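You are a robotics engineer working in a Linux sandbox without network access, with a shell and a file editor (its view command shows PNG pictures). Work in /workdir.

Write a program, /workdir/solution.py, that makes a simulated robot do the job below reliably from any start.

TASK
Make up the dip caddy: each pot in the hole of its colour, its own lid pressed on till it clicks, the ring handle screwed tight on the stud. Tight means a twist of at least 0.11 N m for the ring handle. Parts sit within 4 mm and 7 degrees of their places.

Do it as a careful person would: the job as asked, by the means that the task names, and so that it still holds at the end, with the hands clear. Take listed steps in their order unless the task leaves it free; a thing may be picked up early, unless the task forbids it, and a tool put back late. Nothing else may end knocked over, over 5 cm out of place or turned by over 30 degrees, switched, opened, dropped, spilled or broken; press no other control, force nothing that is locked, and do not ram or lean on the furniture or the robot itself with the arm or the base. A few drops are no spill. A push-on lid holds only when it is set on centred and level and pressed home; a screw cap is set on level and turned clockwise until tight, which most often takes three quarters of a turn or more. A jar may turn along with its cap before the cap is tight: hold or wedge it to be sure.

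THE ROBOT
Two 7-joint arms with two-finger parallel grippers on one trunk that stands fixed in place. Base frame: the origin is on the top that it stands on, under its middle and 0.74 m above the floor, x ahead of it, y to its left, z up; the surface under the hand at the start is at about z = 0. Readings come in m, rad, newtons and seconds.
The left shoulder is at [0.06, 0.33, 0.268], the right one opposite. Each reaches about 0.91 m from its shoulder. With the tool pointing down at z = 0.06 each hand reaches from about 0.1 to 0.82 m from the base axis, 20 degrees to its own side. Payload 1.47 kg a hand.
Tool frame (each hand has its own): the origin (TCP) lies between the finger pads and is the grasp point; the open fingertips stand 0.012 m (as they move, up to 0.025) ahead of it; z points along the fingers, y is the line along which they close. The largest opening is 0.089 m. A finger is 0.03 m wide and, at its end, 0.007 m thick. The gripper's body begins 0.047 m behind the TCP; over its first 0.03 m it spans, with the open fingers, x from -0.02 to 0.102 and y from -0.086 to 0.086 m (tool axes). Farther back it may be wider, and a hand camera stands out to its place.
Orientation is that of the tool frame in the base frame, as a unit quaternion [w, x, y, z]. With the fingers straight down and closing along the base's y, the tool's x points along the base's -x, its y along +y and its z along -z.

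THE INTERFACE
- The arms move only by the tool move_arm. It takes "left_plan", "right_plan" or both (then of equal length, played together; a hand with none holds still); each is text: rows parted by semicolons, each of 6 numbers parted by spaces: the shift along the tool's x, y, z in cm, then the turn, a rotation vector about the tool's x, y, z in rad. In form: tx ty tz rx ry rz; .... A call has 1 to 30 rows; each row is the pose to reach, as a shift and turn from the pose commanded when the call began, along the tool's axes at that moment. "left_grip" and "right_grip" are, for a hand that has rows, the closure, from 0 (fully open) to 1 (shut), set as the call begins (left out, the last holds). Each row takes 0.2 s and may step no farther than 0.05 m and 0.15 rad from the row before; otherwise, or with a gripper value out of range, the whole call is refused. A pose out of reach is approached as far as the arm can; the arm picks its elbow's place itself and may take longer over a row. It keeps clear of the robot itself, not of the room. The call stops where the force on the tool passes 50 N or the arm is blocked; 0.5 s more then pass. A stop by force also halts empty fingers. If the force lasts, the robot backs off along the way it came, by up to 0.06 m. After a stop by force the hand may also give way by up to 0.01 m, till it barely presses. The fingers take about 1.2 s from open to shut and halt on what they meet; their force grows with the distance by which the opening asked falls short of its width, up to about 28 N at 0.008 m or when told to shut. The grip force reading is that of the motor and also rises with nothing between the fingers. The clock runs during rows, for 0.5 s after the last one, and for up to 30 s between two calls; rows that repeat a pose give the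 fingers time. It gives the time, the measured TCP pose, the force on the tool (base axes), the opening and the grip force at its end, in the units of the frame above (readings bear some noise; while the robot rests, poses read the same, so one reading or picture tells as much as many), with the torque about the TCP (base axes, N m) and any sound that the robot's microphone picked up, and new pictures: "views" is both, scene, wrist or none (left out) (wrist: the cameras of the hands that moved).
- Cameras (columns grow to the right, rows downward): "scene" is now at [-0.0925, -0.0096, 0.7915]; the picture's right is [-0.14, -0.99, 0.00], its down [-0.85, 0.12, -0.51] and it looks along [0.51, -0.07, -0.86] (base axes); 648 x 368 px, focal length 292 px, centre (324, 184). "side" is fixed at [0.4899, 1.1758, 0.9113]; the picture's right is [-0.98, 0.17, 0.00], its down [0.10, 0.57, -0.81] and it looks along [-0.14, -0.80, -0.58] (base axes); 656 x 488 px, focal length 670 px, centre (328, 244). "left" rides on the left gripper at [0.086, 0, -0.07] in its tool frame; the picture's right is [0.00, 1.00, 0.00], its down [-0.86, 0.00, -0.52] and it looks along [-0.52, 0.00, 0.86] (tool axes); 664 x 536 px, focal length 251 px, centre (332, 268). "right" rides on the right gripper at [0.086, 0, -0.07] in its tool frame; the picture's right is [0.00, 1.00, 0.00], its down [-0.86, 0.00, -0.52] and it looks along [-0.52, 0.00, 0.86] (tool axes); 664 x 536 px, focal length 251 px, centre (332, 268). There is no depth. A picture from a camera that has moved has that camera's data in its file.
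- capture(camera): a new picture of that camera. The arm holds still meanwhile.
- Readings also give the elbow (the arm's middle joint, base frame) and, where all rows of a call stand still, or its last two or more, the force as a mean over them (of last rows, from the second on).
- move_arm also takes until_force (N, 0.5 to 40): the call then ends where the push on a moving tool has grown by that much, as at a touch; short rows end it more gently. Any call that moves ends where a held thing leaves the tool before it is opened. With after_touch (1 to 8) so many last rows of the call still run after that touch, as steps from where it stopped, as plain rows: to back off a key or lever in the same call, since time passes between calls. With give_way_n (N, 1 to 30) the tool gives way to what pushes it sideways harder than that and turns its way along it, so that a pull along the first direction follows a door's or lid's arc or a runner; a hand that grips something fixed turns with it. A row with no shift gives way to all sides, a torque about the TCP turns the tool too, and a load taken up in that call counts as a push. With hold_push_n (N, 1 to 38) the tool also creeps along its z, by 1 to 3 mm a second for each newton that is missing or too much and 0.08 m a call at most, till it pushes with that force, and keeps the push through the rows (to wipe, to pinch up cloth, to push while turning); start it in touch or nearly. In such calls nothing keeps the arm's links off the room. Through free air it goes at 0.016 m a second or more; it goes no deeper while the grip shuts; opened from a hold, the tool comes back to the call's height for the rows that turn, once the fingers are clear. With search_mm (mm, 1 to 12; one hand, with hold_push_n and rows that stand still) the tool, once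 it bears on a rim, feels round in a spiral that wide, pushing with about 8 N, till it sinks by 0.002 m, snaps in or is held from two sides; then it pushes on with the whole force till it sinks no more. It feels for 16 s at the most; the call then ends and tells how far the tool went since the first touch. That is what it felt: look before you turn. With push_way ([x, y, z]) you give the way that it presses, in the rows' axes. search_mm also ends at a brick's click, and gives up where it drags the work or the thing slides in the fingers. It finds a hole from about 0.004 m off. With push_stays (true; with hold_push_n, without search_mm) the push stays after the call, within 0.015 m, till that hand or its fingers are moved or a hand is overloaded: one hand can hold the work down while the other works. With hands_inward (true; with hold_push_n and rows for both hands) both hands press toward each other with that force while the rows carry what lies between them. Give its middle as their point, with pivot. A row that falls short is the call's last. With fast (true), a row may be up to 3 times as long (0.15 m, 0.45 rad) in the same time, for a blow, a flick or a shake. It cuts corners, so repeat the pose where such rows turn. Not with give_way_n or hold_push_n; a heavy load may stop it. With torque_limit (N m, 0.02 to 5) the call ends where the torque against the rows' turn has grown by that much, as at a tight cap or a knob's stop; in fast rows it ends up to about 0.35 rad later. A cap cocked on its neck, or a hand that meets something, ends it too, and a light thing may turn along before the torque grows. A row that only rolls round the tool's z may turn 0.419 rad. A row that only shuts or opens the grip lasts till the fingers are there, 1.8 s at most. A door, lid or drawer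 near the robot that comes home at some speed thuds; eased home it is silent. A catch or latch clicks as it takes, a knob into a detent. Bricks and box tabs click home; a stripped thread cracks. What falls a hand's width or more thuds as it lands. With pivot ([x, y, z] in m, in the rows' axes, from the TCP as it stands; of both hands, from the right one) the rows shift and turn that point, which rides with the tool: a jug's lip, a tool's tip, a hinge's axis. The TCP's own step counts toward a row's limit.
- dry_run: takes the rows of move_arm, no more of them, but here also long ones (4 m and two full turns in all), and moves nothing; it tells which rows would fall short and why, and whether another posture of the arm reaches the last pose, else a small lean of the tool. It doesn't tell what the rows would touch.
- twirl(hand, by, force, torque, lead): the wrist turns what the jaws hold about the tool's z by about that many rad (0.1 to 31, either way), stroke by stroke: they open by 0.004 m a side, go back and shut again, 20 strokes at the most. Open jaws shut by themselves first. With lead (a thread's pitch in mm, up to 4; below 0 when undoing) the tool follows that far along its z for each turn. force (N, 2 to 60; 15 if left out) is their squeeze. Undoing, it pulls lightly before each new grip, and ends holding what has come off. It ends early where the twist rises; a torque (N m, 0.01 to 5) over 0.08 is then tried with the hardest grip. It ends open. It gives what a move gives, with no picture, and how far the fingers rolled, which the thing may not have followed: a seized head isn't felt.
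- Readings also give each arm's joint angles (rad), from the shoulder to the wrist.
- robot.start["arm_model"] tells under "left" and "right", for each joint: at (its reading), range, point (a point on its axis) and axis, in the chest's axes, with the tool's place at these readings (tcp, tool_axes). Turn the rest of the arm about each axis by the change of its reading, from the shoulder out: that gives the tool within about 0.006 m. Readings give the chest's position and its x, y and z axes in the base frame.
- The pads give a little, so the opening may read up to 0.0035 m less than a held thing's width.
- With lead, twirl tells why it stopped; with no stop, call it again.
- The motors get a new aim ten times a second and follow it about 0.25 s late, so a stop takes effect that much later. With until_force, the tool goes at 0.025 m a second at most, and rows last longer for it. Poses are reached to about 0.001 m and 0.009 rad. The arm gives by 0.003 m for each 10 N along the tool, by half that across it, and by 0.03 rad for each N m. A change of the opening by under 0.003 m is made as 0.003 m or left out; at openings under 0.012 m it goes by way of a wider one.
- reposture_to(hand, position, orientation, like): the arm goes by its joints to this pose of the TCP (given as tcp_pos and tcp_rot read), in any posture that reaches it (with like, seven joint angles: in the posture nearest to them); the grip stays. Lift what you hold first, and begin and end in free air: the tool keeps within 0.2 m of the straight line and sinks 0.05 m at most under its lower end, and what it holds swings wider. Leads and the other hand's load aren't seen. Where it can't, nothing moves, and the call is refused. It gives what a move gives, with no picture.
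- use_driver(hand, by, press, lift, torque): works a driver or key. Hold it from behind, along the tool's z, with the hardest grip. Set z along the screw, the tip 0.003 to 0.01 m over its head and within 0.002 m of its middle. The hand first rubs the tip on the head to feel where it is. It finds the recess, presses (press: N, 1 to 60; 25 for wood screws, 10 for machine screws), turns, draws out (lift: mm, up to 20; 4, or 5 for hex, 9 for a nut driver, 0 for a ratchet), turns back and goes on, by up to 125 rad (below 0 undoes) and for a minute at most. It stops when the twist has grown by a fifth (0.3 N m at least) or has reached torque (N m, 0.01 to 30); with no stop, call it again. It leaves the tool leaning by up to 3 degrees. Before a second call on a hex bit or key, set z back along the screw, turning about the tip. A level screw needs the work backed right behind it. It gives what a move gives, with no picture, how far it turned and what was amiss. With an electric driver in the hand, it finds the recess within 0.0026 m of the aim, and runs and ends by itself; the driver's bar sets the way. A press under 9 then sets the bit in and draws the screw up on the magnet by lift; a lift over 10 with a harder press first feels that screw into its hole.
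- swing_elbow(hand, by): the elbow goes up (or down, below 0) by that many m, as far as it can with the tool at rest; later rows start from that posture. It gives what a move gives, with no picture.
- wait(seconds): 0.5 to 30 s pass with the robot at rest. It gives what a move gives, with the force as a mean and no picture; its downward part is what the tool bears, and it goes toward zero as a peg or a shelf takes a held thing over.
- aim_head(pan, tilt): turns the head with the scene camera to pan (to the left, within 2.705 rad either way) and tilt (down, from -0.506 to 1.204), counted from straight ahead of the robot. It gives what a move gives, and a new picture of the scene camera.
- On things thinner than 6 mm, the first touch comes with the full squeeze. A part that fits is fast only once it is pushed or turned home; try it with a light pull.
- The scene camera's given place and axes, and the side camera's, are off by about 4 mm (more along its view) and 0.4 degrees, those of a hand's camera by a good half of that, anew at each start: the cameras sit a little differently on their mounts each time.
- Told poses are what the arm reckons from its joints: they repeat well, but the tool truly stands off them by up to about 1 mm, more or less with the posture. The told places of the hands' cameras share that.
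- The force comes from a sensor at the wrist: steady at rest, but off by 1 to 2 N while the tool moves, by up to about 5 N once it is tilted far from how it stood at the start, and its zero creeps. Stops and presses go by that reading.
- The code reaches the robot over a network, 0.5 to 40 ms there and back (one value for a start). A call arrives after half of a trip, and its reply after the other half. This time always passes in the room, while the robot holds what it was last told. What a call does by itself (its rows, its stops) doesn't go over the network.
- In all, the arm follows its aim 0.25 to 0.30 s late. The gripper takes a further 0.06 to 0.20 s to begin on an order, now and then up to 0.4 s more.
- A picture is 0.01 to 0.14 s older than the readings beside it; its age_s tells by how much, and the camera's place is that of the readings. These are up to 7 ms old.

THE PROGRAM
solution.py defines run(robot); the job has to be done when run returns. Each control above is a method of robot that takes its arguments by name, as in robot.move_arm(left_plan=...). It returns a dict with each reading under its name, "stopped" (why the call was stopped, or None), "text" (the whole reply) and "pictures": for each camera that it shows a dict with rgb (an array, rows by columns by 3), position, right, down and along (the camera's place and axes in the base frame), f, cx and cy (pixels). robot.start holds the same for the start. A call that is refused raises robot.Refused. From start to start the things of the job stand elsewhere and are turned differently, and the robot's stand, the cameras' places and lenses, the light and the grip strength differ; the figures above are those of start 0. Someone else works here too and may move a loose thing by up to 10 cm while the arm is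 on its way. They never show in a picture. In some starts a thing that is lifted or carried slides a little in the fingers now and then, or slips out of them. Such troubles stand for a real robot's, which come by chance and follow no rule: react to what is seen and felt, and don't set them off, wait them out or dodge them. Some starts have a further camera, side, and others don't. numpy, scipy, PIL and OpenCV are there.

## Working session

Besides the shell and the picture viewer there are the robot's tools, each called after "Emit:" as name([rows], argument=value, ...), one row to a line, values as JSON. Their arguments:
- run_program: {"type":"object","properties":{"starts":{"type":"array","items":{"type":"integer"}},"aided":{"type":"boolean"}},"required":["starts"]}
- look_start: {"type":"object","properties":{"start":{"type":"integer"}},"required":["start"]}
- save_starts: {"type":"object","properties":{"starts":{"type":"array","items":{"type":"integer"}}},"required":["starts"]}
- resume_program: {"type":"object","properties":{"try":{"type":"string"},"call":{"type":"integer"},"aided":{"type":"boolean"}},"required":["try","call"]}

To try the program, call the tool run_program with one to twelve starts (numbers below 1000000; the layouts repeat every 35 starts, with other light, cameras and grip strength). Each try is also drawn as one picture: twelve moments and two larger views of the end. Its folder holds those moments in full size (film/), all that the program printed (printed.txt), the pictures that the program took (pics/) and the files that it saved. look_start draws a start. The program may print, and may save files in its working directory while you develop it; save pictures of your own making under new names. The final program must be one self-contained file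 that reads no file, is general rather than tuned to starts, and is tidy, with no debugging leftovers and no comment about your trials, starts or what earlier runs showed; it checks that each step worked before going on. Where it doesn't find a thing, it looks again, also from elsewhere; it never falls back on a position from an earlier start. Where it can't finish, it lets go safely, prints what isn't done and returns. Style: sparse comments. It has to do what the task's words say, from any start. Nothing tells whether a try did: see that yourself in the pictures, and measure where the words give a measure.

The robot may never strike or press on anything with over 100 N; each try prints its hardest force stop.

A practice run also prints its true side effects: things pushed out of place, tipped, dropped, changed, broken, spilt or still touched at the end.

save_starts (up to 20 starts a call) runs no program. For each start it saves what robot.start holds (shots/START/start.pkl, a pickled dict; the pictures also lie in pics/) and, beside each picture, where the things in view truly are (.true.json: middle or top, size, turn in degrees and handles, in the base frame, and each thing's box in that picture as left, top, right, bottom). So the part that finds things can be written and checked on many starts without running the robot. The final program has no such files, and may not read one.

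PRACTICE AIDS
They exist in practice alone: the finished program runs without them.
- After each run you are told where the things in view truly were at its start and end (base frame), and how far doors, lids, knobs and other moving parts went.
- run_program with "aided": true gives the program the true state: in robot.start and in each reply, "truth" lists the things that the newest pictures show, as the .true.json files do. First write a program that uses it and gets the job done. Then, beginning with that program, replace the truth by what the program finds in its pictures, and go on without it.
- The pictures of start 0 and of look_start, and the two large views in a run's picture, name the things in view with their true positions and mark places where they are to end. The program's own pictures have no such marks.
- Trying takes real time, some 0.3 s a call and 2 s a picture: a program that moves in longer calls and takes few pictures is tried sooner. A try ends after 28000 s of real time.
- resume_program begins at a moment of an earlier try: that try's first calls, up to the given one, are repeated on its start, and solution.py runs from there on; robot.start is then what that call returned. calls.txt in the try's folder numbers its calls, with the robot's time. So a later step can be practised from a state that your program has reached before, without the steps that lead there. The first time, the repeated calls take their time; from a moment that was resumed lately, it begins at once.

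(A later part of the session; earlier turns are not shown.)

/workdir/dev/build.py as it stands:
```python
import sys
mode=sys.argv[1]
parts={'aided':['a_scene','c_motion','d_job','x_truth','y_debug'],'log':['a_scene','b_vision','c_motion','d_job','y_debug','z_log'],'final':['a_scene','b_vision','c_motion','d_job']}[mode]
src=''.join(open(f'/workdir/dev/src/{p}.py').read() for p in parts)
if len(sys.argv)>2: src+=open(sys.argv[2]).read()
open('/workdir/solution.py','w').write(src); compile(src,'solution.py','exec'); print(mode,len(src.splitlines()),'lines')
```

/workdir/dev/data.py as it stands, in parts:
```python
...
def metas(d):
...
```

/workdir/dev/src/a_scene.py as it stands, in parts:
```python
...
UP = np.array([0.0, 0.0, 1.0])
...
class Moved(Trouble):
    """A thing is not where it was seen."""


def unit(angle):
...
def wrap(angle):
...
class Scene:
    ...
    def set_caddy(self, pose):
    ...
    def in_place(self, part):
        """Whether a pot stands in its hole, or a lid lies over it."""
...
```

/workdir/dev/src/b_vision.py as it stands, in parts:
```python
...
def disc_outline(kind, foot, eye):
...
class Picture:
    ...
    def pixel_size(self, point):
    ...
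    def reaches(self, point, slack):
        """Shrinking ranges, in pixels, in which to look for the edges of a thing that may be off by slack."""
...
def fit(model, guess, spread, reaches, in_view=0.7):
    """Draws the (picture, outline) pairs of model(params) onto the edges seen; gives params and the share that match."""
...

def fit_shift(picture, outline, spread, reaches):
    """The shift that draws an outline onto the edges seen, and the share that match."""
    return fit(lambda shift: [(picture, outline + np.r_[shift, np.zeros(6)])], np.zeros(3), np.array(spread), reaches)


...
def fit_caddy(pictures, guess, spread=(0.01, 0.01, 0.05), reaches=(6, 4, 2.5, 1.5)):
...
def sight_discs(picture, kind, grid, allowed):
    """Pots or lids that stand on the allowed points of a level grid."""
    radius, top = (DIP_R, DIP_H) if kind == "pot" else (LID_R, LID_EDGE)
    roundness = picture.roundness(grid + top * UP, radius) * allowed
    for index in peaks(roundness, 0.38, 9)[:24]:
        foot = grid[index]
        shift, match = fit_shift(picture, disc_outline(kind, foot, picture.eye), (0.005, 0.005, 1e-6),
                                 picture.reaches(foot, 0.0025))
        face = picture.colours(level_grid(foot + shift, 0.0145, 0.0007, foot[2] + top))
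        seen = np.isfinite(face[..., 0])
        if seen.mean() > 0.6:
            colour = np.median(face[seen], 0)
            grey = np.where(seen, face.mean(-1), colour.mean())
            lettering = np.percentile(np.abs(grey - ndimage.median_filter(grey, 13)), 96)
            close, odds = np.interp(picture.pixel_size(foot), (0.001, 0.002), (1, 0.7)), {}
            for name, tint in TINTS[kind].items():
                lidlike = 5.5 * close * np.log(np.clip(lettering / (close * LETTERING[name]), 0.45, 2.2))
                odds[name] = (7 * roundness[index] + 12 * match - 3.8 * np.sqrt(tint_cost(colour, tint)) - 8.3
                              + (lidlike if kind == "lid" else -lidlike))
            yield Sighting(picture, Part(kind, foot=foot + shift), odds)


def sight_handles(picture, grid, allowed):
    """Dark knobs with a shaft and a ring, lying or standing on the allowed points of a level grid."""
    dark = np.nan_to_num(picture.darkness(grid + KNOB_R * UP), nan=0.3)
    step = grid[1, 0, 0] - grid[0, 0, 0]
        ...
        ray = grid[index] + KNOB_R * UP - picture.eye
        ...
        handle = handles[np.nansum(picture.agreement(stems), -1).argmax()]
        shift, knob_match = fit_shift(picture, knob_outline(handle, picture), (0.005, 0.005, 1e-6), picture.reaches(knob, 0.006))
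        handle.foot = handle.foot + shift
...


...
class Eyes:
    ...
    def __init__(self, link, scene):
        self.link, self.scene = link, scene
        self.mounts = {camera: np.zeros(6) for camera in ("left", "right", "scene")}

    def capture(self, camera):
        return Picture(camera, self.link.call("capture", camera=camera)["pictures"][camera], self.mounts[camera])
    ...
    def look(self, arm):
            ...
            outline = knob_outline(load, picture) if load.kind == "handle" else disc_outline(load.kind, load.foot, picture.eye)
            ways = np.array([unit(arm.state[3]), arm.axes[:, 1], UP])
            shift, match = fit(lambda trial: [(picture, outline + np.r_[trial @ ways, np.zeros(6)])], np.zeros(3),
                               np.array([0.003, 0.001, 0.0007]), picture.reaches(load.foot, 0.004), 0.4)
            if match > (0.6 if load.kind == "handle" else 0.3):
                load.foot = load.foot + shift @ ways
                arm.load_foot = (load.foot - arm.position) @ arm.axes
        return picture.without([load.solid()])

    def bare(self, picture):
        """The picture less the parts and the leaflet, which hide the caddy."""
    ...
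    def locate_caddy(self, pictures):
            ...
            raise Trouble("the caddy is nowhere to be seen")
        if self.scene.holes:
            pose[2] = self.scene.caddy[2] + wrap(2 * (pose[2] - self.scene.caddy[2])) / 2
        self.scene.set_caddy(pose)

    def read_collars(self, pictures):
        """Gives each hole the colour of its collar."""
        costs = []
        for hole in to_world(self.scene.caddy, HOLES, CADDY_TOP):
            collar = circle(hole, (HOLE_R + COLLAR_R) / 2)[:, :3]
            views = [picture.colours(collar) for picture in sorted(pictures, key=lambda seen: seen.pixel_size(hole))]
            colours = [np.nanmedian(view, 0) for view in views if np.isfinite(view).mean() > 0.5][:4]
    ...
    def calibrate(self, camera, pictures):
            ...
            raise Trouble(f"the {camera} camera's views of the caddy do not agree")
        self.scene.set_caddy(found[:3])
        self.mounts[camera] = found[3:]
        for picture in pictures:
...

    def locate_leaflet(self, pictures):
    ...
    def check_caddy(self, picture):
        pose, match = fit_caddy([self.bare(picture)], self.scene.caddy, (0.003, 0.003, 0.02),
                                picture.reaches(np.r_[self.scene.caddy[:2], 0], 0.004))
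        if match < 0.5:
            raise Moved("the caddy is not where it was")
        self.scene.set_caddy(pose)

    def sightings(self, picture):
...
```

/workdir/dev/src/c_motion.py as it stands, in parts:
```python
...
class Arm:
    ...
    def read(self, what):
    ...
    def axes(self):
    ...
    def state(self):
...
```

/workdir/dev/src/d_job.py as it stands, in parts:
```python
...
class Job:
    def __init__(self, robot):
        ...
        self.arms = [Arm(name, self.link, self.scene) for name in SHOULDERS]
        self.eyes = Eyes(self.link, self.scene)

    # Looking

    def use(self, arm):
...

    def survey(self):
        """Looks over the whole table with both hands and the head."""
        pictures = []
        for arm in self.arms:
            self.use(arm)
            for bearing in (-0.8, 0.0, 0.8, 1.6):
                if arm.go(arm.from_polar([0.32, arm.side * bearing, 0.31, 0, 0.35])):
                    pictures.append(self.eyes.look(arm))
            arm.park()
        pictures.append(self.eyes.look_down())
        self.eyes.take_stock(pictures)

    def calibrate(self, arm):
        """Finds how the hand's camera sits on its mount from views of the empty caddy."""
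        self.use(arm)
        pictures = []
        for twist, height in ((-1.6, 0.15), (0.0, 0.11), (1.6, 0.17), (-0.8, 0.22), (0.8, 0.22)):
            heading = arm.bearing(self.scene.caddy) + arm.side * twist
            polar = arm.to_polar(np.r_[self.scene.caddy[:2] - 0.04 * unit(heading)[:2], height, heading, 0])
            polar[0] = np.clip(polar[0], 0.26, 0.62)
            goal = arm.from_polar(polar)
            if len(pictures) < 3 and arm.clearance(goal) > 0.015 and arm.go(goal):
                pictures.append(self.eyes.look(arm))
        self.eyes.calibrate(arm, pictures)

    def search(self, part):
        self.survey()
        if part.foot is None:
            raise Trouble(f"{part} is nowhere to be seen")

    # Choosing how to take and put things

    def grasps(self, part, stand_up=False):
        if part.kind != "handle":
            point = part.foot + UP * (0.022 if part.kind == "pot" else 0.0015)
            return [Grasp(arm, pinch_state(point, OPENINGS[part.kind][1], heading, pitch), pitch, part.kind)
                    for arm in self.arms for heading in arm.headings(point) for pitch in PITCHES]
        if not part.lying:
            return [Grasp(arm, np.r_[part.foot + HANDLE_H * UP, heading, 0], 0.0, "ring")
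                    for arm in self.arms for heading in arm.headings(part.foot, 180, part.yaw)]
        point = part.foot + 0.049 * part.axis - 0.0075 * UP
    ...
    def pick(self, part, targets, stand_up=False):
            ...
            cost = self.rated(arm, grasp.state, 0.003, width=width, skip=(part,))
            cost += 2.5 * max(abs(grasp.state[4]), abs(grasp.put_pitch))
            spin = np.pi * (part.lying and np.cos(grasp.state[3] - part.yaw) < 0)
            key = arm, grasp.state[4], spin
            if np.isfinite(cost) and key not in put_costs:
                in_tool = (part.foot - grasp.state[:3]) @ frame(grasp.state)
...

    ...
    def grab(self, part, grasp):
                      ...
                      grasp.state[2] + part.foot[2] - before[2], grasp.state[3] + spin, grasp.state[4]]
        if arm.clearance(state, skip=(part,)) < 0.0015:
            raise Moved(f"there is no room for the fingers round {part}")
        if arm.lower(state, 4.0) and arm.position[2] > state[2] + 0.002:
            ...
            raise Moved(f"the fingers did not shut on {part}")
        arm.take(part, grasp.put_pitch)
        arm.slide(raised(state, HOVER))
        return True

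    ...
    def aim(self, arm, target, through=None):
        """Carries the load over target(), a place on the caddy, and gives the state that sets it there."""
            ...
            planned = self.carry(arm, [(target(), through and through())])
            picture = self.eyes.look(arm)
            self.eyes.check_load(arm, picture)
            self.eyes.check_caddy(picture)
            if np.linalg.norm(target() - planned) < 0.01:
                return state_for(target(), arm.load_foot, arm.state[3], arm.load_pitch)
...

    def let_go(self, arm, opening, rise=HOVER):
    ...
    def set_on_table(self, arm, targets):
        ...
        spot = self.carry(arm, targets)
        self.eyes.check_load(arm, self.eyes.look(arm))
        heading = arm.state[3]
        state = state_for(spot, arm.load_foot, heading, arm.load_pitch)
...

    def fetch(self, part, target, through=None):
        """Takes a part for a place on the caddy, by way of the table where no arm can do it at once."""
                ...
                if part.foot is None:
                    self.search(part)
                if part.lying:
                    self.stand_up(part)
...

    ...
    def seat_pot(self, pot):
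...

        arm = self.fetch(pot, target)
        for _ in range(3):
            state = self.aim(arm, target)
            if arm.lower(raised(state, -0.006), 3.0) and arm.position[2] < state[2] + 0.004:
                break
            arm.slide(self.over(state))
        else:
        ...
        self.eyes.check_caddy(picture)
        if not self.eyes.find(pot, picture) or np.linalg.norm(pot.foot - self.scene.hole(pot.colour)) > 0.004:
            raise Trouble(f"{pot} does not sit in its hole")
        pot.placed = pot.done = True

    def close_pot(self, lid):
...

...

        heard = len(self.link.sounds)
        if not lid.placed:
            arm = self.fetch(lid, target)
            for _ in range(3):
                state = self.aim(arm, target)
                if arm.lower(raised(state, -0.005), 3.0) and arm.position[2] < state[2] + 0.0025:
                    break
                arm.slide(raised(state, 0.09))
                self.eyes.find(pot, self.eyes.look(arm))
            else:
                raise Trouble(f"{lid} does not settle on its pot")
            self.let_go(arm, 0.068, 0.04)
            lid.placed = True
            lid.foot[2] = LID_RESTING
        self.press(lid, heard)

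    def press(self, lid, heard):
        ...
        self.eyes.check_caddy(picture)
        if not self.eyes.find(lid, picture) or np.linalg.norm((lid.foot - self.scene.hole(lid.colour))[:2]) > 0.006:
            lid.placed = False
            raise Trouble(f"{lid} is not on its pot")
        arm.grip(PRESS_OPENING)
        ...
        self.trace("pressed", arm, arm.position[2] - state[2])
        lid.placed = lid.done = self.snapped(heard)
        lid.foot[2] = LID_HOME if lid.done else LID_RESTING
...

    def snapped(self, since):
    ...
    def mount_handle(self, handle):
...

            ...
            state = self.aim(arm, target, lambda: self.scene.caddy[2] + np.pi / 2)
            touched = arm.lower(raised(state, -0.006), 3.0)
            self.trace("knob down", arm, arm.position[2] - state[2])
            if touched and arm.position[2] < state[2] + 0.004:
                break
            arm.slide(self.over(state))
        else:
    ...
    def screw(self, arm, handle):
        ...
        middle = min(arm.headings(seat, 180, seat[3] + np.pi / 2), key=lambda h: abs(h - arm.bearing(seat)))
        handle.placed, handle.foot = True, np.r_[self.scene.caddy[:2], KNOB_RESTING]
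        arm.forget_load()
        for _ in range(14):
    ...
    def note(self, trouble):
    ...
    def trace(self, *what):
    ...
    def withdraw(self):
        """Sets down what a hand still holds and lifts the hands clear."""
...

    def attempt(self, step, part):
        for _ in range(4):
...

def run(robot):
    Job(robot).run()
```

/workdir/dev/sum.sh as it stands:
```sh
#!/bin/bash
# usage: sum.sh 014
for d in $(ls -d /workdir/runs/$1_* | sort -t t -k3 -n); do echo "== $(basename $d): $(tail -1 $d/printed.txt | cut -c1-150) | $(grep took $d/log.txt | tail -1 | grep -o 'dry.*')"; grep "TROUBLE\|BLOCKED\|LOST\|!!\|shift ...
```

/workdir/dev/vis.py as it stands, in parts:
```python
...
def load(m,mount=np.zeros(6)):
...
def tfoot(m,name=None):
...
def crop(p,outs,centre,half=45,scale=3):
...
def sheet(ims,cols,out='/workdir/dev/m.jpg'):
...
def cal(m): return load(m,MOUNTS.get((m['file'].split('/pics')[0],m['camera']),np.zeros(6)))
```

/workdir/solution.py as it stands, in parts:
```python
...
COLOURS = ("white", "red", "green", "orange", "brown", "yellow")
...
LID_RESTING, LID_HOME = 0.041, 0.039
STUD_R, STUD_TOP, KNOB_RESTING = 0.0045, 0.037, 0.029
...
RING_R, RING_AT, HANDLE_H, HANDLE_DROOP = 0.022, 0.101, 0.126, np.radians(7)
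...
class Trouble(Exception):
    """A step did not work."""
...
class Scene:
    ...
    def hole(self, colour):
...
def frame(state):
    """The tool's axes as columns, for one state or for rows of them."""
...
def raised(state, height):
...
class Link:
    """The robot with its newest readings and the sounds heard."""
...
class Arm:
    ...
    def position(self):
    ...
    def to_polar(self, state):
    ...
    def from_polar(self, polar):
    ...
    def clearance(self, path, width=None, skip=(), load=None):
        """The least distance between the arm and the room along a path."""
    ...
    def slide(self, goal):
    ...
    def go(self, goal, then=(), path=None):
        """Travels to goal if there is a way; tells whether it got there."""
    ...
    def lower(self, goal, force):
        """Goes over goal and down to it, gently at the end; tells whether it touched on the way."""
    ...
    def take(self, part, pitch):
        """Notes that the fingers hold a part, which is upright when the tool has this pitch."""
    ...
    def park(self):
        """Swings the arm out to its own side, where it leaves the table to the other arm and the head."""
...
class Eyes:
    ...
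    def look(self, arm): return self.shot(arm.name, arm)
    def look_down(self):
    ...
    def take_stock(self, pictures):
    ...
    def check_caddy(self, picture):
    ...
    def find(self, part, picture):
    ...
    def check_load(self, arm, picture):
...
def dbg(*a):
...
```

```bash
cd /workdir && cp -r dev/src dev/src_bak1 && python3 - <<'EOF'
import re
p='dev/src/b_vision.py'; s=open(p).read()
s=s.replace('''def fit_shift(picture, outline, spread, reaches):
    """The shift that draws an outline onto the edges seen, and the share that match."""
    return fit(lambda shift: [(picture, outline + np.r_[shift, np.zeros(6)])], np.zeros(3), np.array(spread), reaches)
''','''def fit_shift(picture, outline, spread, slack, starts=(0,), in_view=0.7):
    """The shift that draws an outline onto the edges seen, and the share that match.

    Spread counts away from the eye, across and up; starts are distances from which to try, away from the eye.
    """
    middle = outline[:, :3].mean(0)
    away = np.arctan2(*(middle - picture.eye)[1::-1])
    ways = np.array([unit(away), unit(away + np.pi / 2), UP])
    fits = [fit(lambda trial: [(picture, outline + np.r_[trial @ ways, np.zeros(6)])], np.array([start, 0, 0]),
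                np.array(spread), picture.reaches(middle, slack), in_view) for start in starts]
    shift, match = max(fits, key=lambda found: found[1] - 15 * abs(found[0][0]))
    return shift @ ways, match
''')
s=s.replace('''        shift, match = fit_shift(picture, disc_outline(kind, foot, picture.eye), (0.005, 0.005, 1e-6),
                                 picture.reaches(foot, 0.0025))
''','''        starts = (0, -0.003, 0.003) if picture.pixel_size(foot) < 0.001 else (0,)
        shift, match = fit_shift(picture, disc_outline(kind, foot, picture.eye), (0.005, 0.005, 1e-6), 0.0022, starts)
''')
s=s.replace("(0.005, 0.005, 1e-6), picture.reaches(knob, 0.006))","(0.005, 0.005, 1e-6), 0.006)")
s=s.replace('''            ways = np.array([unit(arm.state[3]), arm.axes[:, 1], UP])
            shift, match = fit(lambda trial: [(picture, outline + np.r_[trial @ ways, np.zeros(6)])], np.zeros(3),
                               np.array([0.003, 0.001, 0.0007]), picture.reaches(load.foot, 0.004), 0.4)
            if match > (0.6 if load.kind == "handle" else 0.3):
                load.foot = load.foot + shift @ ways
''','''            shift, match = fit_shift(picture, outline, (0.002, 0.001, 0.0007), 0.002, (0, -0.003, 0.003), 0.4)
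            if match > (0.6 if load.kind == "handle" else 0.3):
                load.foot = load.foot + shift * (0.5 if load.kind == "pot" else 1)
''')
s=s.replace('''        self.mounts = {camera: np.zeros(6) for camera in ("left", "right", "scene")}
''','''        self.mounts = {camera: np.zeros(6) for camera in ("left", "right", "scene")}
        self.anchor = None
''')
s=s.replace('''        if self.scene.holes:
            pose[2] = self.scene.caddy[2] + wrap(2 * (pose[2] - self.scene.caddy[2])) / 2
        self.scene.set_caddy(pose)
''','''        if self.scene.holes:
            pose[2] = self.anchor[2] + wrap(2 * (pose[2] - self.anchor[2])) / 2
            if (np.abs(pose - self.anchor) < (0.003, 0.003, 0.02)).all():
                return
        self.fix_caddy(pose)

    def fix_caddy(self, pose):
        self.anchor = pose
        self.scene.set_caddy(pose)
''')
s=s.replace("        self.scene.set_caddy(found[:3])\n","        self.fix_caddy(found[:3])\n")
s=s.replace('''        pose, match = fit_caddy([self.bare(picture)], self.scene.caddy, (0.003, 0.003, 0.02),
                                picture.reaches(np.r_[self.scene.caddy[:2], 0], 0.004))
        if match < 0.5:
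            raise Moved("the caddy is not where it was")
        self.scene.set_caddy(pose)
''','''        """Weighs one close picture against the caddy's measured pose."""
        view, middle = [self.bare(picture)], np.r_[self.anchor[:2], 0]
        pose, match = fit_caddy(view, self.anchor, (0.0015, 0.0015, 0.01), picture.reaches(middle, 0.0025))
        if match < 0.5:
            pose, match = fit_caddy(view, self.anchor, reaches=picture.reaches(middle, 0.008))
            if match < 0.55:
                raise Lost("the caddy is not where it was")
            self.anchor = pose
        self.scene.set_caddy((pose + self.anchor) / 2)
''')
open(p,'w').write(s)
p='dev/src/a_scene.py'; s=open(p).read()
s=s.replace('''    """A thing is not where it was seen."""
''','''    """A part is not where it was seen."""


class Lost(Trouble):
    """The caddy has to be found anew."""
''')
open(p,'w').write(s)
EOF
(OMP_NUM_THREADS=1 timeout 560 python3 dev/replay.py "5::2" > /tmp/r1.txt 2>&1 &) ; OMP_NUM_THREADS=1 timeout 560 python3 dev/replay.py "6::2" > /tmp/r2.txt 2>&1; sleep 20; cat /tmp/r1.txt; echo; cat /tmp/r2.txt
```

```text
013_start12 the orange pot aim err [ 2.5 -0.2] s/134_left.png
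013_start32 the orange pot aim err [ 2.5 -0.7] s/135_left.png
013_start32 the brown pot aim err [ 3.2 -0.7] s/154_left.png
014_start1 the orange pot aim err [ 2.5 -1. ] /145_right.png
014_start48 the ring handle grab err [ 2.9 -1.9  0. ] /347_right.png
014_start55 the red lid grab err [-9.5  8.2  0. ] /313_right.png
match calibrate [0.84 0.85 0.89 0.9  0.96]
match fit_caddy [0.48 0.71 0.79 0.84 0.91]
leaflet 9 med [ 4.8  0.3 -4.3] sd [ 5.4  1.5 18.4] max [18.6  3.4 29.5]
time 9 med [15.2] sd [0.7] max [16.4]
('stock', 'pot') 54 med [ 0.1  0.3 -0. ] sd [0.9 1.1 0. ] max [2.6 3.9 0. ]
('stock', 'lid') 54 med [ 0.  -0.3 -0. ] sd [0.9 0.9 0. ] max [2.2 3.1 0. ]
('stock', 'handle') 9 med [0.3 0.1 0. ] sd [1.2 0.7 0. ] max [2.1 1.4 0. ]
('grab', 'pot') 60 med [0.  0.1 0. ] sd [0.5 0.5 0. ] max [1.2 2.2 0. ]
('load', 'aim', 'pot') 53 med [-0.6 -0.1 -0.3] sd [0.9 0.2 0.4] max [2.6 0.5 1.4]
('aim', 'pot') 53 med [0.4 0. ] sd [1.  0.5] max [3.2 1.3]
('seat_pot', 'pot') 53 med [ 0.2 -0.   0. ] sd [0.6 0.6 0. ] max [1.6 1.6 0. ]
('grab', 'lid') 58 med [0. 0. 0.] sd [1.4 1.3 0. ] max [9.5 8.2 0. ]
('load', 'aim', 'lid') 53 med [0.3 0.2 0.2] sd [0.6 0.6 0.5] max [1.8 1.8 1.2]
('aim', 'lid') 53 med [-0.2  0. ] sd [0.6 0.6] max [1.8 1.9]
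('press', 'lid') 53 med [0.4 0.3 0. ] sd [0.6 0.7 0. ] max [1.3 1.8 0. ]
('grab', 'handle') 20 med [0.1 0.  0. ] sd [1.  0.9 0. ] max [2.9 1.9 0. ]
('load', 'set_on_table', 'handle') 6 med [0.4 0.2 0.1] sd [1.3 0.8 0.5] max [2.7 2.  1. ]
('load', 'mount_handle', 'handle') 9 med [ 0.6  0.3 -0.1] sd [0.6 0.7 0.7] max [2.  1.3 1.4]
('load unseen', 'aim', 'handle') 10 med [0.] sd [0.] max [0]
('aim', 'handle') 10 med [-0.2 -0. ] sd [0.5 0.6] max [0.8 1.2]
('load unseen', 'set_on_table', 'handle') 5 med [0.] sd [0.] max [0]

013_start20 the red lid grab err [-8.   1.9 -0. ] /298_right.png
013_start38 the yellow pot aim err [ 2.6 -0.8] s/194_left.png
014_start30 the orange lid aim load err [-3.7 -0.4 -1.6] /405_right.png
014_start30 the orange lid aim err [ 3.4 -0.3] /405_right.png
014_start54 the white lid aim err [-2.3  1.1] /206_right.png
014_start73 the ring handle set_on_table load err [-2.9 -0.6 -1.1] /399_right.png
match calibrate [0.85 0.85 0.89 0.92 0.97]
match fit_caddy [0.65 0.71 0.79 0.85 0.92]
leaflet 9 med [4.3 0.9 2.6] sd [ 4.8  1.4 21.3] max [13.7  4.5 50.1]
time 9 med [15.4] sd [0.6] max [16.3]
('stock', 'pot') 54 med [-0.1  0.5 -0. ] sd [0.9 0.8 0. ] max [2.5 2.6 0. ]
('stock', 'lid') 54 med [-0.1  0.1 -0. ] sd [0.6 0.7 0. ] max [1.6 1.8 0. ]
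('stock', 'handle') 9 med [ 0.3 -0.2  0. ] sd [0.7 0.4 0. ] max [1.3 0.7 0. ]
('grab', 'pot') 57 med [ 0.1  0.1 -0. ] sd [0.6 0.4 0. ] max [1.2 1.4 0. ]
('load', 'aim', 'pot') 56 med [-0.3 -0.1 -0.3] sd [0.9 0.2 0.4] max [2.5 1.  1.1]
('aim', 'pot') 56 med [ 0.3 -0.1] sd [1.  0.4] max [2.6 1.2]
('seat_pot', 'pot') 54 med [0.3 0.1 0. ] sd [0.5 0.5 0. ] max [1.3 1.3 0. ]
('grab', 'lid') 58 med [-0. -0.  0.] sd [1.1 0.6 0. ] max [8.  1.9 0. ]
('load', 'aim', 'lid') 51 med [ 0.3 -0.2  0.2] sd [0.8 0.3 0.5] max [3.7 1.  1.6]
('aim', 'lid') 51 med [-0.2  0.3] sd [0.9 0.5] max [3.4 1.2]
('press', 'lid') 51 med [0.2 0.3 0. ] sd [0.5 0.5 0. ] max [1.2 1.2 0. ]
('grab', 'handle') 19 med [0.4 0.1 0. ] sd [0.8 1.  0. ] max [1.8 2.4 0. ]
('load', 'set_on_table', 'handle') 9 med [-0.  -0.1 -0.2] sd [1.2 0.4 0.6] max [2.9 0.7 1.6]
('load', 'mount_handle', 'handle') 7 med [ 0.4  0.6 -0. ] sd [0.8 1.  0.5] max [1.7 1.8 1.1]
('load unseen', 'aim', 'handle') 7 med [0.] sd [0.] max [0]
('aim', 'handle') 7 med [-0.1  0.2] sd [0.3 0.6] max [0.5 1.1]
('load unseen', 'set_on_table', 'handle') 3 med [0.] sd [0.] max [0]
('load', 'set_on_table', 'pot') 1 med [-1.8  0.1 -0.8] sd [0. 0. 0.] max [1.8 0.1 0.8]
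```

```bash
cd /workdir && cat > /tmp/t.py <<'EOF'
exec(open('/workdir/dev/vis.py').read())
ims=[]
for d,fn in (('014_start55','313_right.png'),('013_start20','298_right.png')):
    M=metas('/workdir/runs/'+d); i=[k for k,m in enumerate(M) if m['file'].endswith(fn)][0]
    for k in (i-1,i,i+1): print(d,M[k]['tag'],M[k]['part'],M[k]['readings']['clock'],tfoot(M[k],'the red lid').round(4))
    m=M[i]; p=cal(m); f=tfoot(m); ims.append(crop(p,[disc_outline('lid',f,p.eye)],f,70,3))
sheet(ims,2)
EOF
python3 /tmp/t.py
```

```text
014_start55 press the white lid 244.3 [ 0.51  -0.339  0.   ]
014_start55 grab the red lid 258.6 [ 0.52 -0.35  0.  ]
014_start55 grab the red lid 260.4 [ 0.578 -0.413  0.   ]
013_start20 press the white lid 233.7 [ 0.51  -0.339  0.   ]
013_start20 grab the red lid 249.1 [ 0.524 -0.342  0.   ]
013_start20 grab the red lid 250.2 [ 0.587 -0.354  0.   ]
```

View /workdir/dev/m.jpg

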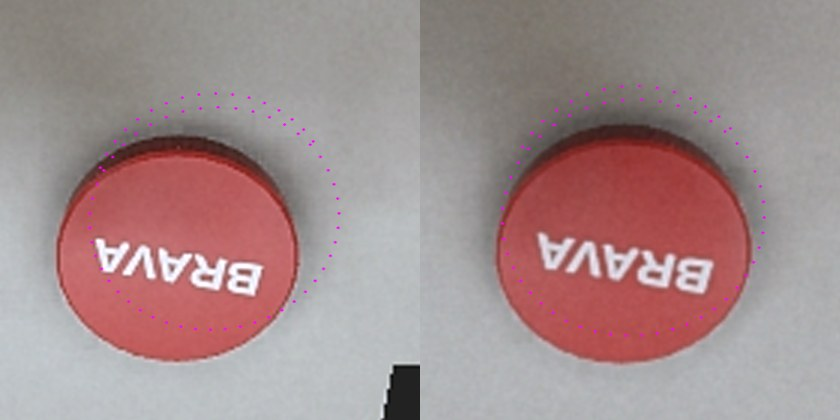

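```bash
cd /workdir && python3 - <<'EOF'
p='dev/src/d_job.py'; s=open(p).read()
a=s.index('    def survey(self):'); b=s.index('    # Choosing how to take and put things')
s=s[:a]+'''    def survey(self):
        """Pictures of the whole table from both hands and the head, each time from other places."""
        reach, turn, pan = next(self.viewpoints)
        pictures = []
        for arm in self.arms:
            self.use(arm)
            for bearing in (-0.9, 0.0, 0.9, 1.8):
                if arm.go(arm.from_polar([reach, arm.side * (bearing + turn), 0.36, 0, 0.2])):
                    pictures.append(self.eyes.look(arm))
            arm.park()
        return pictures + [self.eyes.look_down(pan)]

    def view_caddy(self, arm):
        """Close pictures of the caddy from three sides."""
        self.use(arm)
        pictures = []
        for twist, height in ((-1.6, 0.15), (0.0, 0.11), (1.6, 0.17), (-0.8, 0.22), (0.8, 0.22)):
            heading = arm.bearing(self.scene.caddy) + arm.side * twist
            polar = arm.to_polar(np.r_[self.scene.caddy[:2] - 0.04 * unit(heading)[:2], height, heading, 0])
            polar[0] = np.clip(polar[0], 0.26, 0.62)
            goal = arm.from_polar(polar)
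            if len(pictures) < 3 and arm.clearance(goal) > 0.015 and arm.go(goal):
                pictures.append(self.eyes.look(arm))
        return pictures

    def get_bearings(self):
        """Finds the caddy, sets the cameras right by it, and then finds the parts."""
        for arm in self.arms:
            arm.slide(raised(arm.state, max(0.33 - arm.position[2], 0)))
        pictures = self.survey()
        self.eyes.locate_caddy(pictures)
        self.eyes.locate_leaflet(pictures)
        for arm in self.arms[::-1]:
            pictures = self.view_caddy(arm) + pictures
            self.eyes.calibrate(arm.name, pictures)
        self.eyes.calibrate("scene", pictures)
        self.eyes.locate_leaflet(pictures)
        self.eyes.read_collars(pictures)
        self.eyes.take_stock(pictures)

    def look_round(self):
        pictures = self.survey()
        self.eyes.locate_caddy(pictures)
        self.eyes.take_stock(pictures)

    def search(self, part):
        if part.foot is None:
            self.look_round()
        if part.foot is None:
            raise Trouble(f"{part} is nowhere to be seen")

'''+s[b:]
s=s.replace('''        self.eyes = Eyes(self.link, self.scene)
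''','''        self.eyes = Eyes(self.link, self.scene)
        self.viewpoints = itertools.cycle([(0.27, 0.0, 0.0), (0.42, 0.4, 0.4), (0.34, -0.25, -0.4)])
        self.failed_grasps = []
''')
s=s.replace('''            cost += 2.5 * max(abs(grasp.state[4]), abs(grasp.put_pitch))
''','''            cost += 2.5 * max(abs(grasp.state[4]), abs(grasp.put_pitch))
            cost += sum(np.linalg.norm(state[:3] - grasp.state[:3]) < 0.02 and abs(np.sin(state[3] - grasp.state[3])) < 0.5
                        for state in self.failed_grasps)
''')
s=s.replace('''        if arm.clearance(state, skip=(part,)) < 0.0015:
''','''        self.failed_grasps.append(state)
        if arm.clearance(state, skip=(part,)) < 0.0015:
''')
s=s.replace('''        arm.take(part, grasp.put_pitch)
''','''        self.failed_grasps.pop()
        arm.take(part, grasp.put_pitch)
''')
s=s.replace('''            picture = self.eyes.look(arm)
            self.eyes.check_load(arm, picture)
            self.eyes.check_caddy(picture)
''','''            self.eyes.check_caddy(self.eyes.look(arm))
''')
s=s.replace('''        self.eyes.check_load(arm, self.eyes.look(arm))
''','''        self.eyes.look(arm)
''')
s=s.replace('''                if part.foot is None:
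                    self.search(part)
''','''                self.search(part)
''')
s=s.replace('''        arm = self.fetch(pot, target)
        for _ in range(3):
            state = self.aim(arm, target)
            if arm.lower''','''        self.search(pot)
        if self.scene.in_place(pot):
            pot.done = True
            return
        arm = self.fetch(pot, target)
        for _ in range(3):
            state = self.aim(arm, target)
            if arm.lower''')
s=s.replace('''        if not self.eyes.find(pot, picture) or np.linalg.norm(pot.foot - self.scene.hole(pot.colour)) > 0.004:
            raise Trouble(f"{pot} does not sit in its hole")
        pot.placed = pot.done = True
''','''        pot.done = self.eyes.find(pot, picture) and self.scene.in_place(pot)
        if not pot.done:
            raise Trouble(f"{pot} does not sit in its hole")
''')
a=s.index('        if not lid.placed:'); b=s.index('        self.press(lid, heard)')
s=s[:a]+'''        arm = self.fetch(lid, target)
        for _ in range(3):
            state = self.aim(arm, target)
            touched = arm.lower(raised(state, -0.005), 3.0)
            self.trace("lid down", arm, arm.position[2] - state[2])
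            if touched and arm.position[2] < state[2] + 0.0035:
                break
            arm.slide(raised(state, 0.09))
            self.eyes.find(pot, self.eyes.look(arm))
        else:
            raise Trouble(f"{lid} does not settle on its pot")
        self.let_go(arm, 0.068, 0.04)
        lid.foot[2] = LID_RESTING
'''+s[b:]
s=s.replace('''        if not self.eyes.find(lid, picture) or np.linalg.norm((lid.foot - self.scene.hole(lid.colour))[:2]) > 0.006:
            lid.placed = False
''','''        if not (self.eyes.find(lid, picture) and self.scene.in_place(lid)):
''')
s=s.replace("lid.placed = lid.done = self.snapped(heard)","lid.done = self.snapped(heard)")
s=s.replace("        handle.placed, handle.foot = True, np.r_[self.scene.caddy[:2], KNOB_RESTING]\n","        handle.foot = np.r_[self.scene.caddy[:2], KNOB_RESTING]\n")
a=s.index('    def attempt(self, step, part):'); b=s.index('def run(robot):')
s=s[:a]+'''    def attempt(self, step, *parts):
        """Tries a step twice at most, and tells whether it worked."""
        lost = False
        for _ in range(2):
            try:
                self.withdraw()
                if lost:
                    self.look_round()
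                step(*parts)
                return True
            except Trouble as trouble:
                self.note(trouble)
                lost = isinstance(trouble, Lost)
        return False

    def work_through(self, step, parts):
        for part in parts * 3:
            if not part.done:
                self.attempt(step, part)

    def run(self):
        scene = self.scene
        if self.attempt(self.get_bearings) or self.attempt(self.get_bearings):
            self.work_through(self.seat_pot, list(scene.pots.values()))
            self.work_through(self.close_pot, [scene.lids[pot.colour] for pot in scene.pots.values() if pot.done])
            self.work_through(self.mount_handle, [scene.handle])
        for arm in self.arms:
            self.attempt(arm.park)
        left = [str(part) for part in scene.parts if not part.done]
        print("Not done: " + ", ".join(left) if left else "The caddy is made up.")


'''+s[b:]
s=s.replace('''            if arm.lower(raised(state, -0.006), 3.0) and arm.position[2] < state[2] + 0.004:
                break
''','''            touched = arm.lower(raised(state, -0.006), 3.0)
            self.trace("pot down", arm, arm.position[2] - state[2])
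            if touched and arm.position[2] < state[2] + 0.004:
                break
''')
open(p,'w').write(s)
EOF
cat > dev/src/z_log.py <<'EOF'


import json, inspect
NAMES = dict(zip(COLOURS, "garlic hot herb almond gravy mustard".split()))
TRUTH = {}
def true_name(part):
    return "ring handle" if part.kind == "handle" else f"{part.colour} dip lid" if part.kind == "lid" else f"{NAMES[part.colour]} dip pot"
def true_foot(part):
    t = TRUTH.get(true_name(part))
    if t is None: return None
    c = np.array(t["centre"], float)
    if part.kind != "handle":
        return c - UP * part.height / 2
    if t["tilt"] > 45:
        ax = unit(np.radians(t["yaw"] - 90)) * np.cos(HANDLE_DROOP) - UP * np.sin(HANDLE_DROOP)
        return c - 0.063 * ax + UP * (0.0158 - 0.0177)
    return c - 0.063 * UP
def _err(part, foot):
    f = true_foot(part)
    return "" if f is None or foot is None else f"err {((foot - f) * 1e3).round(1)} tilt {TRUTH[true_name(part)]['tilt']}"
_call3 = Link.call
def _call4(self, control, **a):
    r = _call3(self, control, **a)
    if control == "capture":
        seen = {t["name"]: t for t in r.get("truth") or []}
        TRUTH.update(seen)
        st = inspect.stack()
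        names = [f.function for f in st]
        part = next((f.frame.f_locals[k] for f in st for k in ("part", "pot", "lid", "handle") if isinstance(f.frame.f_locals.get(k), Part)), None)
        arm = next((f.frame.f_locals["arm"] for f in st if "arm" in f.frame.f_locals), None) if a["camera"] != "scene" else None
        with open("meta.jsonl", "a") as f:
            f.write(json.dumps(dict(camera=a["camera"], tag=names[3].replace("view_caddy", "calibrate"), part=str(arm.load if arm and arm.load else part), held=bool(arm and arm.load), truth=TRUTH, seen=list(seen),
                readings={k: v for k, v in self.readings.items() if k.startswith(("left_", "right_", "clock"))})) + "\n")
    return r
Link.call = _call4
_look = Eyes.look
def _look2(self, arm):
    before = arm.load and arm.load_foot
    p = _look(self, arm)
    if arm.load: dbg(f"   load {arm.load} moved {((arm.load_foot - before) * 1e3).round(1)}", _err(arm.load, arm.position + arm.axes @ arm.load_foot))
    return p
Eyes.look = _look2
_find = Eyes.find
def _find2(self, part, picture):
    before = part.foot
    ok = _find(self, part, picture)
    dbg(f"   find {part} {ok}", part.foot.round(4) if ok else "", f"moved {((part.foot - before) * 1e3).round(1)}" if ok and before is not None else "", _err(part, part.foot) if ok else "")
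    return ok
Eyes.find = _find2
_stock = Eyes.take_stock
def _stock2(self, pictures):
    _stock(self, pictures)
    dbg(f"STOCK {self.link.readings['clock']:.0f} pics {len(pictures)} caddy {self.scene.caddy.round(4)} leaflet {None if self.scene.leaflet is None else self.scene.leaflet.round(3)} missing {[str(p) for p in self.scene.parts if p.foot is None]}")
    for p in self.scene.parts: dbg("     ", p, None if p.foot is None else p.foot.round(4), _err(p, p.foot))
    dbg("      holes", {k: tuple(map(float, v)) for k, v in self.scene.holes.items()}, "mounts", {k: (v * 1e3).round(1).tolist() for k, v in self.mounts.items()})
Eyes.take_stock = _stock2
_check = Eyes.check_caddy
def _check2(self, picture):
    a = self.anchor
    _check(self, picture)
    if a is not self.anchor: dbg("   WARN anchor moved", ((self.anchor - a) * 1e3).round(1))
    t = TRUTH.get("black dip caddy")
    dbg("   caddy", ((self.scene.caddy - self.anchor) * 1e3).round(1), "" if t is None else f"err {((self.scene.caddy[:2] - t['centre'][:2]) * 1e3).round(1)}")
Eyes.check_caddy = _check2
EOF
grep -n "placed\|check_load" dev/src/[a-d]*.py; python3 dev/build.py log && python3 -m pyflakes solution.py 2>&1 | head
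```

```text
log 1642 lines
python3.13: No module named pyflakes
```

Emit:
run_program(starts=[2,5,6,7], aided=true)

```text
start 2: the program ran to its end; ended at 599 s after 392 calls; force stops 0; side effects: none; picture: runs/015_start2/film.png
truly, at the start (base frame, m): black dip caddy middle [0.305, -0.252, 0.019], turned -92.0 degrees; garlic dip pot middle [0.384, 0.001, 0.02], turned -104.0 degrees; hot dip pot middle [0.14, -0.135, 0.02], turned -43.0 degrees; herb dip pot middle [0.265, 0.169, 0.02], turned -75.0 degrees; almond dip pot middle [0.263, -0.023, 0.02], turned 139.0 degrees; gravy dip pot middle [0.41, 0.123, 0.02], turned 86.0 degrees; mustard dip pot middle [0.121, -0.038, 0.02], turned 92.0 degrees; white dip lid middle [0.453, -0.459, 0.005], turned -158.0 degrees; red dip lid middle [0.132, -0.23, 0.005], turned 57.0 degrees; green dip lid middle [0.304, -0.662, 0.005], turned -152.0 degrees; orange dip lid middle [0.482, -0.629, 0.005], turned -49.0 degrees; brown dip lid middle [0.388, -0.558, 0.005], turned -165.0 degrees; yellow dip lid middle [0.313, -0.467, 0.005], turned -58.0 degrees; ring handle middle [0.111, -0.521, 0.01], turned -99.0 degrees; leaflet middle [0.554, -0.189, 0.133], turned -93.0 degrees
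truly, at the end (base frame, m): black dip caddy middle [0.305, -0.252, 0.019], turned -92.0 degrees; garlic dip pot middle [0.353, -0.175, 0.026], turned -124.0 degrees; hot dip pot middle [0.35, -0.253, 0.026], turned -83.0 degrees; herb dip pot middle [0.347, -0.332, 0.026], turned -154.0 degrees; almond dip pot middle [0.263, -0.17, 0.026], turned 140.0 degrees; gravy dip pot middle [0.261, -0.251, 0.026], turned 66.0 degrees; mustard dip pot middle [0.258, -0.33, 0.026], turned 91.0 degrees; white dip lid middle [0.353, -0.175, 0.044], turned -38.0 degrees; red dip lid middle [0.35, -0.253, 0.044], turned 17.0 degrees; green dip lid middle [0.347, -0.332, 0.044], turned -92.0 degrees; orange dip lid middle [0.263, -0.17, 0.044], turned 31.0 degrees; brown dip lid middle [0.261, -0.251, 0.044], turned -105.0 degrees; yellow dip lid middle [0.258, -0.33, 0.044], turned -38.0 degrees; ring handle middle [0.305, -0.252, 0.088], turned -92.0 degrees
The caddy is made up.

start 5: the program ran to its end; ended at 566 s after 367 calls; force stops 0; side effects: none; picture: runs/015_start5/film.png
truly, at the start (base frame, m): black dip caddy middle [0.236, 0.059, 0.019], turned -178.0 degrees; garlic dip pot middle [0.137, 0.219, 0.02], turned 42.0 degrees; hot dip pot middle [0.268, 0.229, 0.02], turned 66.0 degrees; herb dip pot middle [0.392, 0.381, 0.02], turned 53.0 degrees; almond dip pot middle [0.543, 0.296, 0.02], turned 146.0 degrees; gravy dip pot middle [0.408, 0.274, 0.02], turned -120.0 degrees; mustard dip pot middle [0.37, 0.198, 0.02], turned -95.0 degrees; white dip lid middle [0.416, -0.101, 0.005], turned 176.0 degrees; red dip lid middle [0.299, -0.232, 0.005], turned -117.0 degrees; green dip lid middle [0.221, -0.124, 0.005], turned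 6.0 degrees; orange dip lid middle [0.556, -0.357, 0.005], turned -140.0 degrees; brown dip lid middle [0.325, -0.125, 0.005], turned -27.0 degrees; yellow dip lid middle [0.188, -0.271, 0.005], turned 152.0 degrees; ring handle middle [0.448, -0.268, 0.01], turned -128.0 degrees; leaflet middle [0.569, 0.004, 0.133], turned -90.0 degrees
truly, at the end (base frame, m): black dip caddy middle [0.236, 0.059, 0.019], turned -178.0 degrees; garlic dip pot middle [0.317, 0.016, 0.026], turned 42.0 degrees; hot dip pot middle [0.237, 0.014, 0.026], turned 25.0 degrees; herb dip pot middle [0.159, 0.011, 0.026], turned -26.0 degrees; almond dip pot middle [0.315, 0.105, 0.026], turned 45.0 degrees; gravy dip pot middle [0.236, 0.104, 0.026], turned -158.0 degrees; mustard dip pot middle [0.156, 0.099, 0.026], turned -115.0 degrees; white dip lid middle [0.317, 0.016, 0.044], turned -84.0 degrees; red dip lid middle [0.237, 0.014, 0.044], turned -77.0 degrees; green dip lid middle [0.159, 0.011, 0.044], turned 6.0 degrees; orange dip lid middle [0.315, 0.105, 0.044], turned -80.0 degrees; brown dip lid middle [0.236, 0.104, 0.044], turned -26.0 degrees; yellow dip lid middle [0.156, 0.099, 0.044], turned 172.0 degrees; ring handle middle [0.236, 0.059, 0.088], turned 1.0 degrees
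The caddy is made up.

start 6: the program ran to its end; ended at 570 s after 385 calls; force stops 0; side effects: none; picture: runs/015_start6/film.png
truly, at the start (base frame, m): black dip caddy middle [0.246, -0.151, 0.019], turned 179.0 degrees; garlic dip pot middle [0.544, 0.081, 0.02], turned 101.0 degrees; hot dip pot middle [0.214, -0.007, 0.02], turned 98.0 degrees; herb dip pot middle [0.231, 0.099, 0.02], turned -105.0 degrees; almond dip pot middle [0.101, 0.032, 0.02], turned 145.0 degrees; gravy dip pot middle [0.383, 0.064, 0.02], turned 10.0 degrees; mustard dip pot middle [0.461, 0.206, 0.02], turned -155.0 degrees; white dip lid middle [0.344, -0.321, 0.005], turned 139.0 degrees; red dip lid middle [0.329, -0.422, 0.005], turned 31.0 degrees; green dip lid middle [0.227, -0.322, 0.005], turned 14.0 degrees; orange dip lid middle [0.495, -0.517, 0.005], turned -47.0 degrees; brown dip lid middle [0.133, -0.436, 0.005], turned -34.0 degrees; yellow dip lid middle [0.335, -0.549, 0.005], turned 64.0 degrees; ring handle middle [0.461, -0.657, 0.01], turned 41.0 degrees; leaflet middle [0.603, -0.211, 0.133], turned -90.0 degrees
truly, at the end (base frame, m): black dip caddy middle [0.245, -0.151, 0.019], turned 179.0 degrees; garlic dip pot middle [0.323, -0.198, 0.026], turned -19.0 degrees; hot dip pot middle [0.246, -0.196, 0.026], turned 98.0 degrees; herb dip pot middle [0.165, -0.194, 0.026], turned -125.0 degrees; almond dip pot middle [0.326, -0.109, 0.026], turned 85.0 degrees; gravy dip pot middle [0.247, -0.107, 0.026], turned -10.0 degrees; mustard dip pot middle [0.168, -0.106, 0.026], turned 145.0 degrees; white dip lid middle [0.323, -0.198, 0.044], turned 159.0 degrees; red dip lid middle [0.246, -0.196, 0.044], turned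 91.0 degrees; green dip lid middle [0.165, -0.194, 0.044], turned 54.0 degrees; orange dip lid middle [0.326, -0.109, 0.044], turned 12.0 degrees; brown dip lid middle [0.247, -0.107, 0.044], turned 66.0 degrees; yellow dip lid middle [0.168, -0.106, 0.044], turned 164.0 degrees; ring handle middle [0.245, -0.151, 0.088], turned -1.0 degrees
The caddy is made up.

start 7: the program ran to its end; ended at 719 s after 451 calls; force stops 0; side effects: none; picture: runs/015_start7/film.png
truly, at the start (base frame, m): black dip caddy middle [0.177, 0.009, 0.019], turned -98.0 degrees; garlic dip pot middle [0.431, 0.39, 0.02], turned -179.0 degrees; hot dip pot middle [0.094, 0.214, 0.02], turned 91.0 degrees; herb dip pot middle [0.191, 0.387, 0.02], turned 14.0 degrees; almond dip pot middle [0.295, 0.334, 0.02], turned -10.0 degrees; gravy dip pot middle [0.344, 0.109, 0.02], turned 10.0 degrees; mustard dip pot middle [0.423, 0.252, 0.02], turned -45.0 degrees; white dip lid middle [0.353, -0.178, 0.005], turned 108.0 degrees; red dip lid middle [0.326, -0.47, 0.005], turned 54.0 degrees; green dip lid middle [0.037, -0.204, 0.005], turned -32.0 degrees; orange dip lid middle [0.178, -0.249, 0.005], turned 15.0 degrees; brown dip lid middle [0.396, -0.022, 0.005], turned 162.0 degrees; yellow dip lid middle [0.401, -0.258, 0.005], turned 94.0 degrees; ring handle middle [0.6, -0.239, 0.01], turned 63.0 degrees; leaflet middle [0.591, 0.054, 0.133], turned -87.0 degrees
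truly, at the end (base frame, m): black dip caddy middle [0.177, 0.009, 0.019], turned -98.0 degrees; garlic dip pot middle [0.231, 0.081, 0.026], turned 121.0 degrees; hot dip pot middle [0.22, 0.001, 0.026], turned 112.0 degrees; herb dip pot middle [0.208, -0.077, 0.026], turned -86.0 degrees; almond dip pot middle [0.145, 0.093, 0.026], turned -90.0 degrees; mustard dip pot middle [0.12, -0.063, 0.026], turned -85.0 degrees; white dip lid middle [0.231, 0.081, 0.044], turned 150.0 degrees; red dip lid middle [0.22, 0.001, 0.044], turned 114.0 degrees; green dip lid middle [0.208, -0.077, 0.044], turned -72.0 degrees; orange dip lid middle [0.145, 0.093, 0.044], turned 36.0 degrees; brown dip lid middle [0.132, 0.013, 0.044], turned 143.0 degrees; yellow dip lid middle [0.12, -0.063, 0.044], turned 174.0 degrees; ring handle middle [0.177, 0.009, 0.088], turned -98.0 degrees
The caddy is made up.
```

```bash
cd /workdir && dev/sum.sh 015; cat > dev/errs.py <<'EOF'
import sys,glob,re,collections,numpy as np
np.set_printoptions(suppress=True,linewidth=160)
E=collections.defaultdict(list)
for d in sorted(sum((glob.glob(f'/workdir/runs/{n}_*') for n in sys.argv[1:]),[])):
    for l in open(d+'/log.txt'):
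        m=re.search(r'err \[([^\]]*)\]',l); w=l.split()
        if m:
            e=np.array(m.group(1).split(),float); k=(w[0],w[3] if w[0] in('load','find') else w[2] if w[0]=='the' else '')
            E[k].append(e)
            if np.linalg.norm(e[:2])>(6 if w[0]=='the' else 3): print(d[-12:],l.strip()[:150])
        m=re.match(r'\s+\d+ (pot down|lid down|knob down|press touch|pressed) (\S+) F \[([^\]]*)\]',l)
        if m: E[m.group(1),''].append(np.r_[float(m.group(2))*1e3,np.array(m.group(3).split(),float)])
for k,v in E.items(): v=np.array(v); print(k,len(v),'med',np.median(v,0).round(1),'sd',v.std(0).round(1),'min',v.min(0).round(1),'max',v.max(0).round(1))
EOF
python3 dev/errs.py 015; grep -h STOCK runs/015*/log.txt
```

```text
== 015_start2: The caddy is made up. | dry 79 real 458
TROUBLE 177 s: the orange pot is not where it was
== 015_start5: The caddy is made up. | dry 67 real 453
== 015_start6: The caddy is made up. | dry 84 real 457
   !! 431.3 move_arm None stopped in row 1 (right hand): the held thing left the tool; the commanded pose is now the measured one
TROUBLE 466 s: the ring handle is not where it was
== 015_start7: The caddy is made up. | dry 88 real 573
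   !! 245.2 move_arm None stopped in row 3 (left hand): the held thing left the tool; the commanded pose is now the measured one
   LOST the white lid [ 0.352 -0.178  0.083] 0.048
TROUBLE 245 s: the white lid slipped out of the fingers
   WARN anchor moved [-5.3  0.4  0.7]
TROUBLE 488 s: the yellow lid is not on its pot
s/015_start7 caddy [-0.1 -0.1  0.6] err [ 4.4 -1. ]
s/015_start7 caddy [-0.3 -0.2  0.5] err [ 4.1 -1.1]
s/015_start7 find the yellow lid True [ 0.1208 -0.0553  0.041 ] moved [-0.6  7.4  0. ] err [-1.2  7.7  0. ] tilt 0
('the', 'pot') 30 med [ 0.5 -0.2  0. ] sd [2.  0.6 0. ] min [-1.6 -1.2  0. ] max [5.6 1.2 0. ]
('the', 'lid') 30 med [ 0.2 -0.2  0. ] sd [0.8 0.7 0. ] min [-2.  -1.8 -0. ] max [ 1.5  1.1 -0. ]
('the', 'handle') 5 med [-0.2 -0.3  0. ] sd [1.  0.5 0. ] min [-0.9 -0.8  0. ] max [1.5 0.7 0. ]
('find', 'pot') 50 med [ 0.2 -0.2  0. ] sd [0.7 0.6 0. ] min [-1.2 -1.3  0. ] max [1.6 0.9 0. ]
('load', 'pot') 24 med [ 0.   0.  -0.2] sd [0.9 0.6 0.5] min [-1.5 -1.  -1.1] max [1.7 1.1 1.2]
('caddy', '') 103 med [-0.1 -0.1] sd [0.9 0.3] min [-1.5 -1.1] max [4.4 0.5]
('pot down', '') 24 med [-0.4  0.1  0.2  0.2] sd [0.7 0.2 0.4 0.4] min [-0.8 -0.5 -0.5 -0.7] max [3.  0.4 1.  0.7]
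('find', 'lid') 51 med [ 0.1 -0.1  0. ] sd [0.5 1.2 0. ] min [-1.2 -1.2  0. ] max [1.4 7.7 0. ]
('load', 'lid') 27 med [0.5 0.  0.3] sd [0.6 0.5 0.4] min [-0.6 -0.7 -0.4] max [1.6 1.1 1.3]
('lid down', '') 26 med [-0.  -0.2 -0.2  0.7] sd [1.1 0.3 0.3 0.4] min [-0.6 -1.  -0.7 -0.4] max [5.5 0.9 0.5 1.8]
('press touch', '') 24 med [ 0.  -0.2 -0.3  0.9] sd [0.2 0.4 0.3 0.3] min [-0.5 -0.7 -0.6  0.3] max [0.6 0.8 0.7 1.4]
('pressed', '') 24 med [-1.8 -2.6 -3.2 16.6] sd [0.3 1.4 2.  3.8] min [-2.4 -4.5 -5.  13.6] max [-1.1  1.7  3.9 28.8]
('find', 'handle') 11 med [-0.1 -0.4  0. ] sd [1.1 0.6 0. ] min [-1.5 -1.3 -0. ] max [ 2.   0.7 -0. ]
('load', 'handle') 14 med [-0.1 -0.6 -0.2] sd [1.3 0.8 0.8] min [-2.5 -1.7 -2.4] max [1.8 1.6 0.6]
('knob down', '') 4 med [-0.4  1.  -0.   0. ] sd [0.2 1.1 1.2 0.7] min [-0.5 -0.8 -0.4 -0.9] max [-0.   2.   2.5  0.7]
STOCK 78 pics 15 caddy [ 0.3057 -0.2526 -0.0368] leaflet [ 0.552 -0.188 -0.035] missing []
STOCK 84 pics 15 caddy [0.236  0.0589 1.6039] leaflet [ 0.574  0.004 -0.018] missing []
STOCK 77 pics 15 caddy [ 0.2457 -0.1508 -1.5946] leaflet [ 0.606 -0.211  0.005] missing []
STOCK 86 pics 15 caddy [ 0.1759  0.0089 -0.1418] leaflet [0.594 0.056 0.016] missing []
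STOCK 281 pics 9 caddy [ 0.1814  0.0081 -0.1439] leaflet [0.594 0.056 0.016] missing []
```

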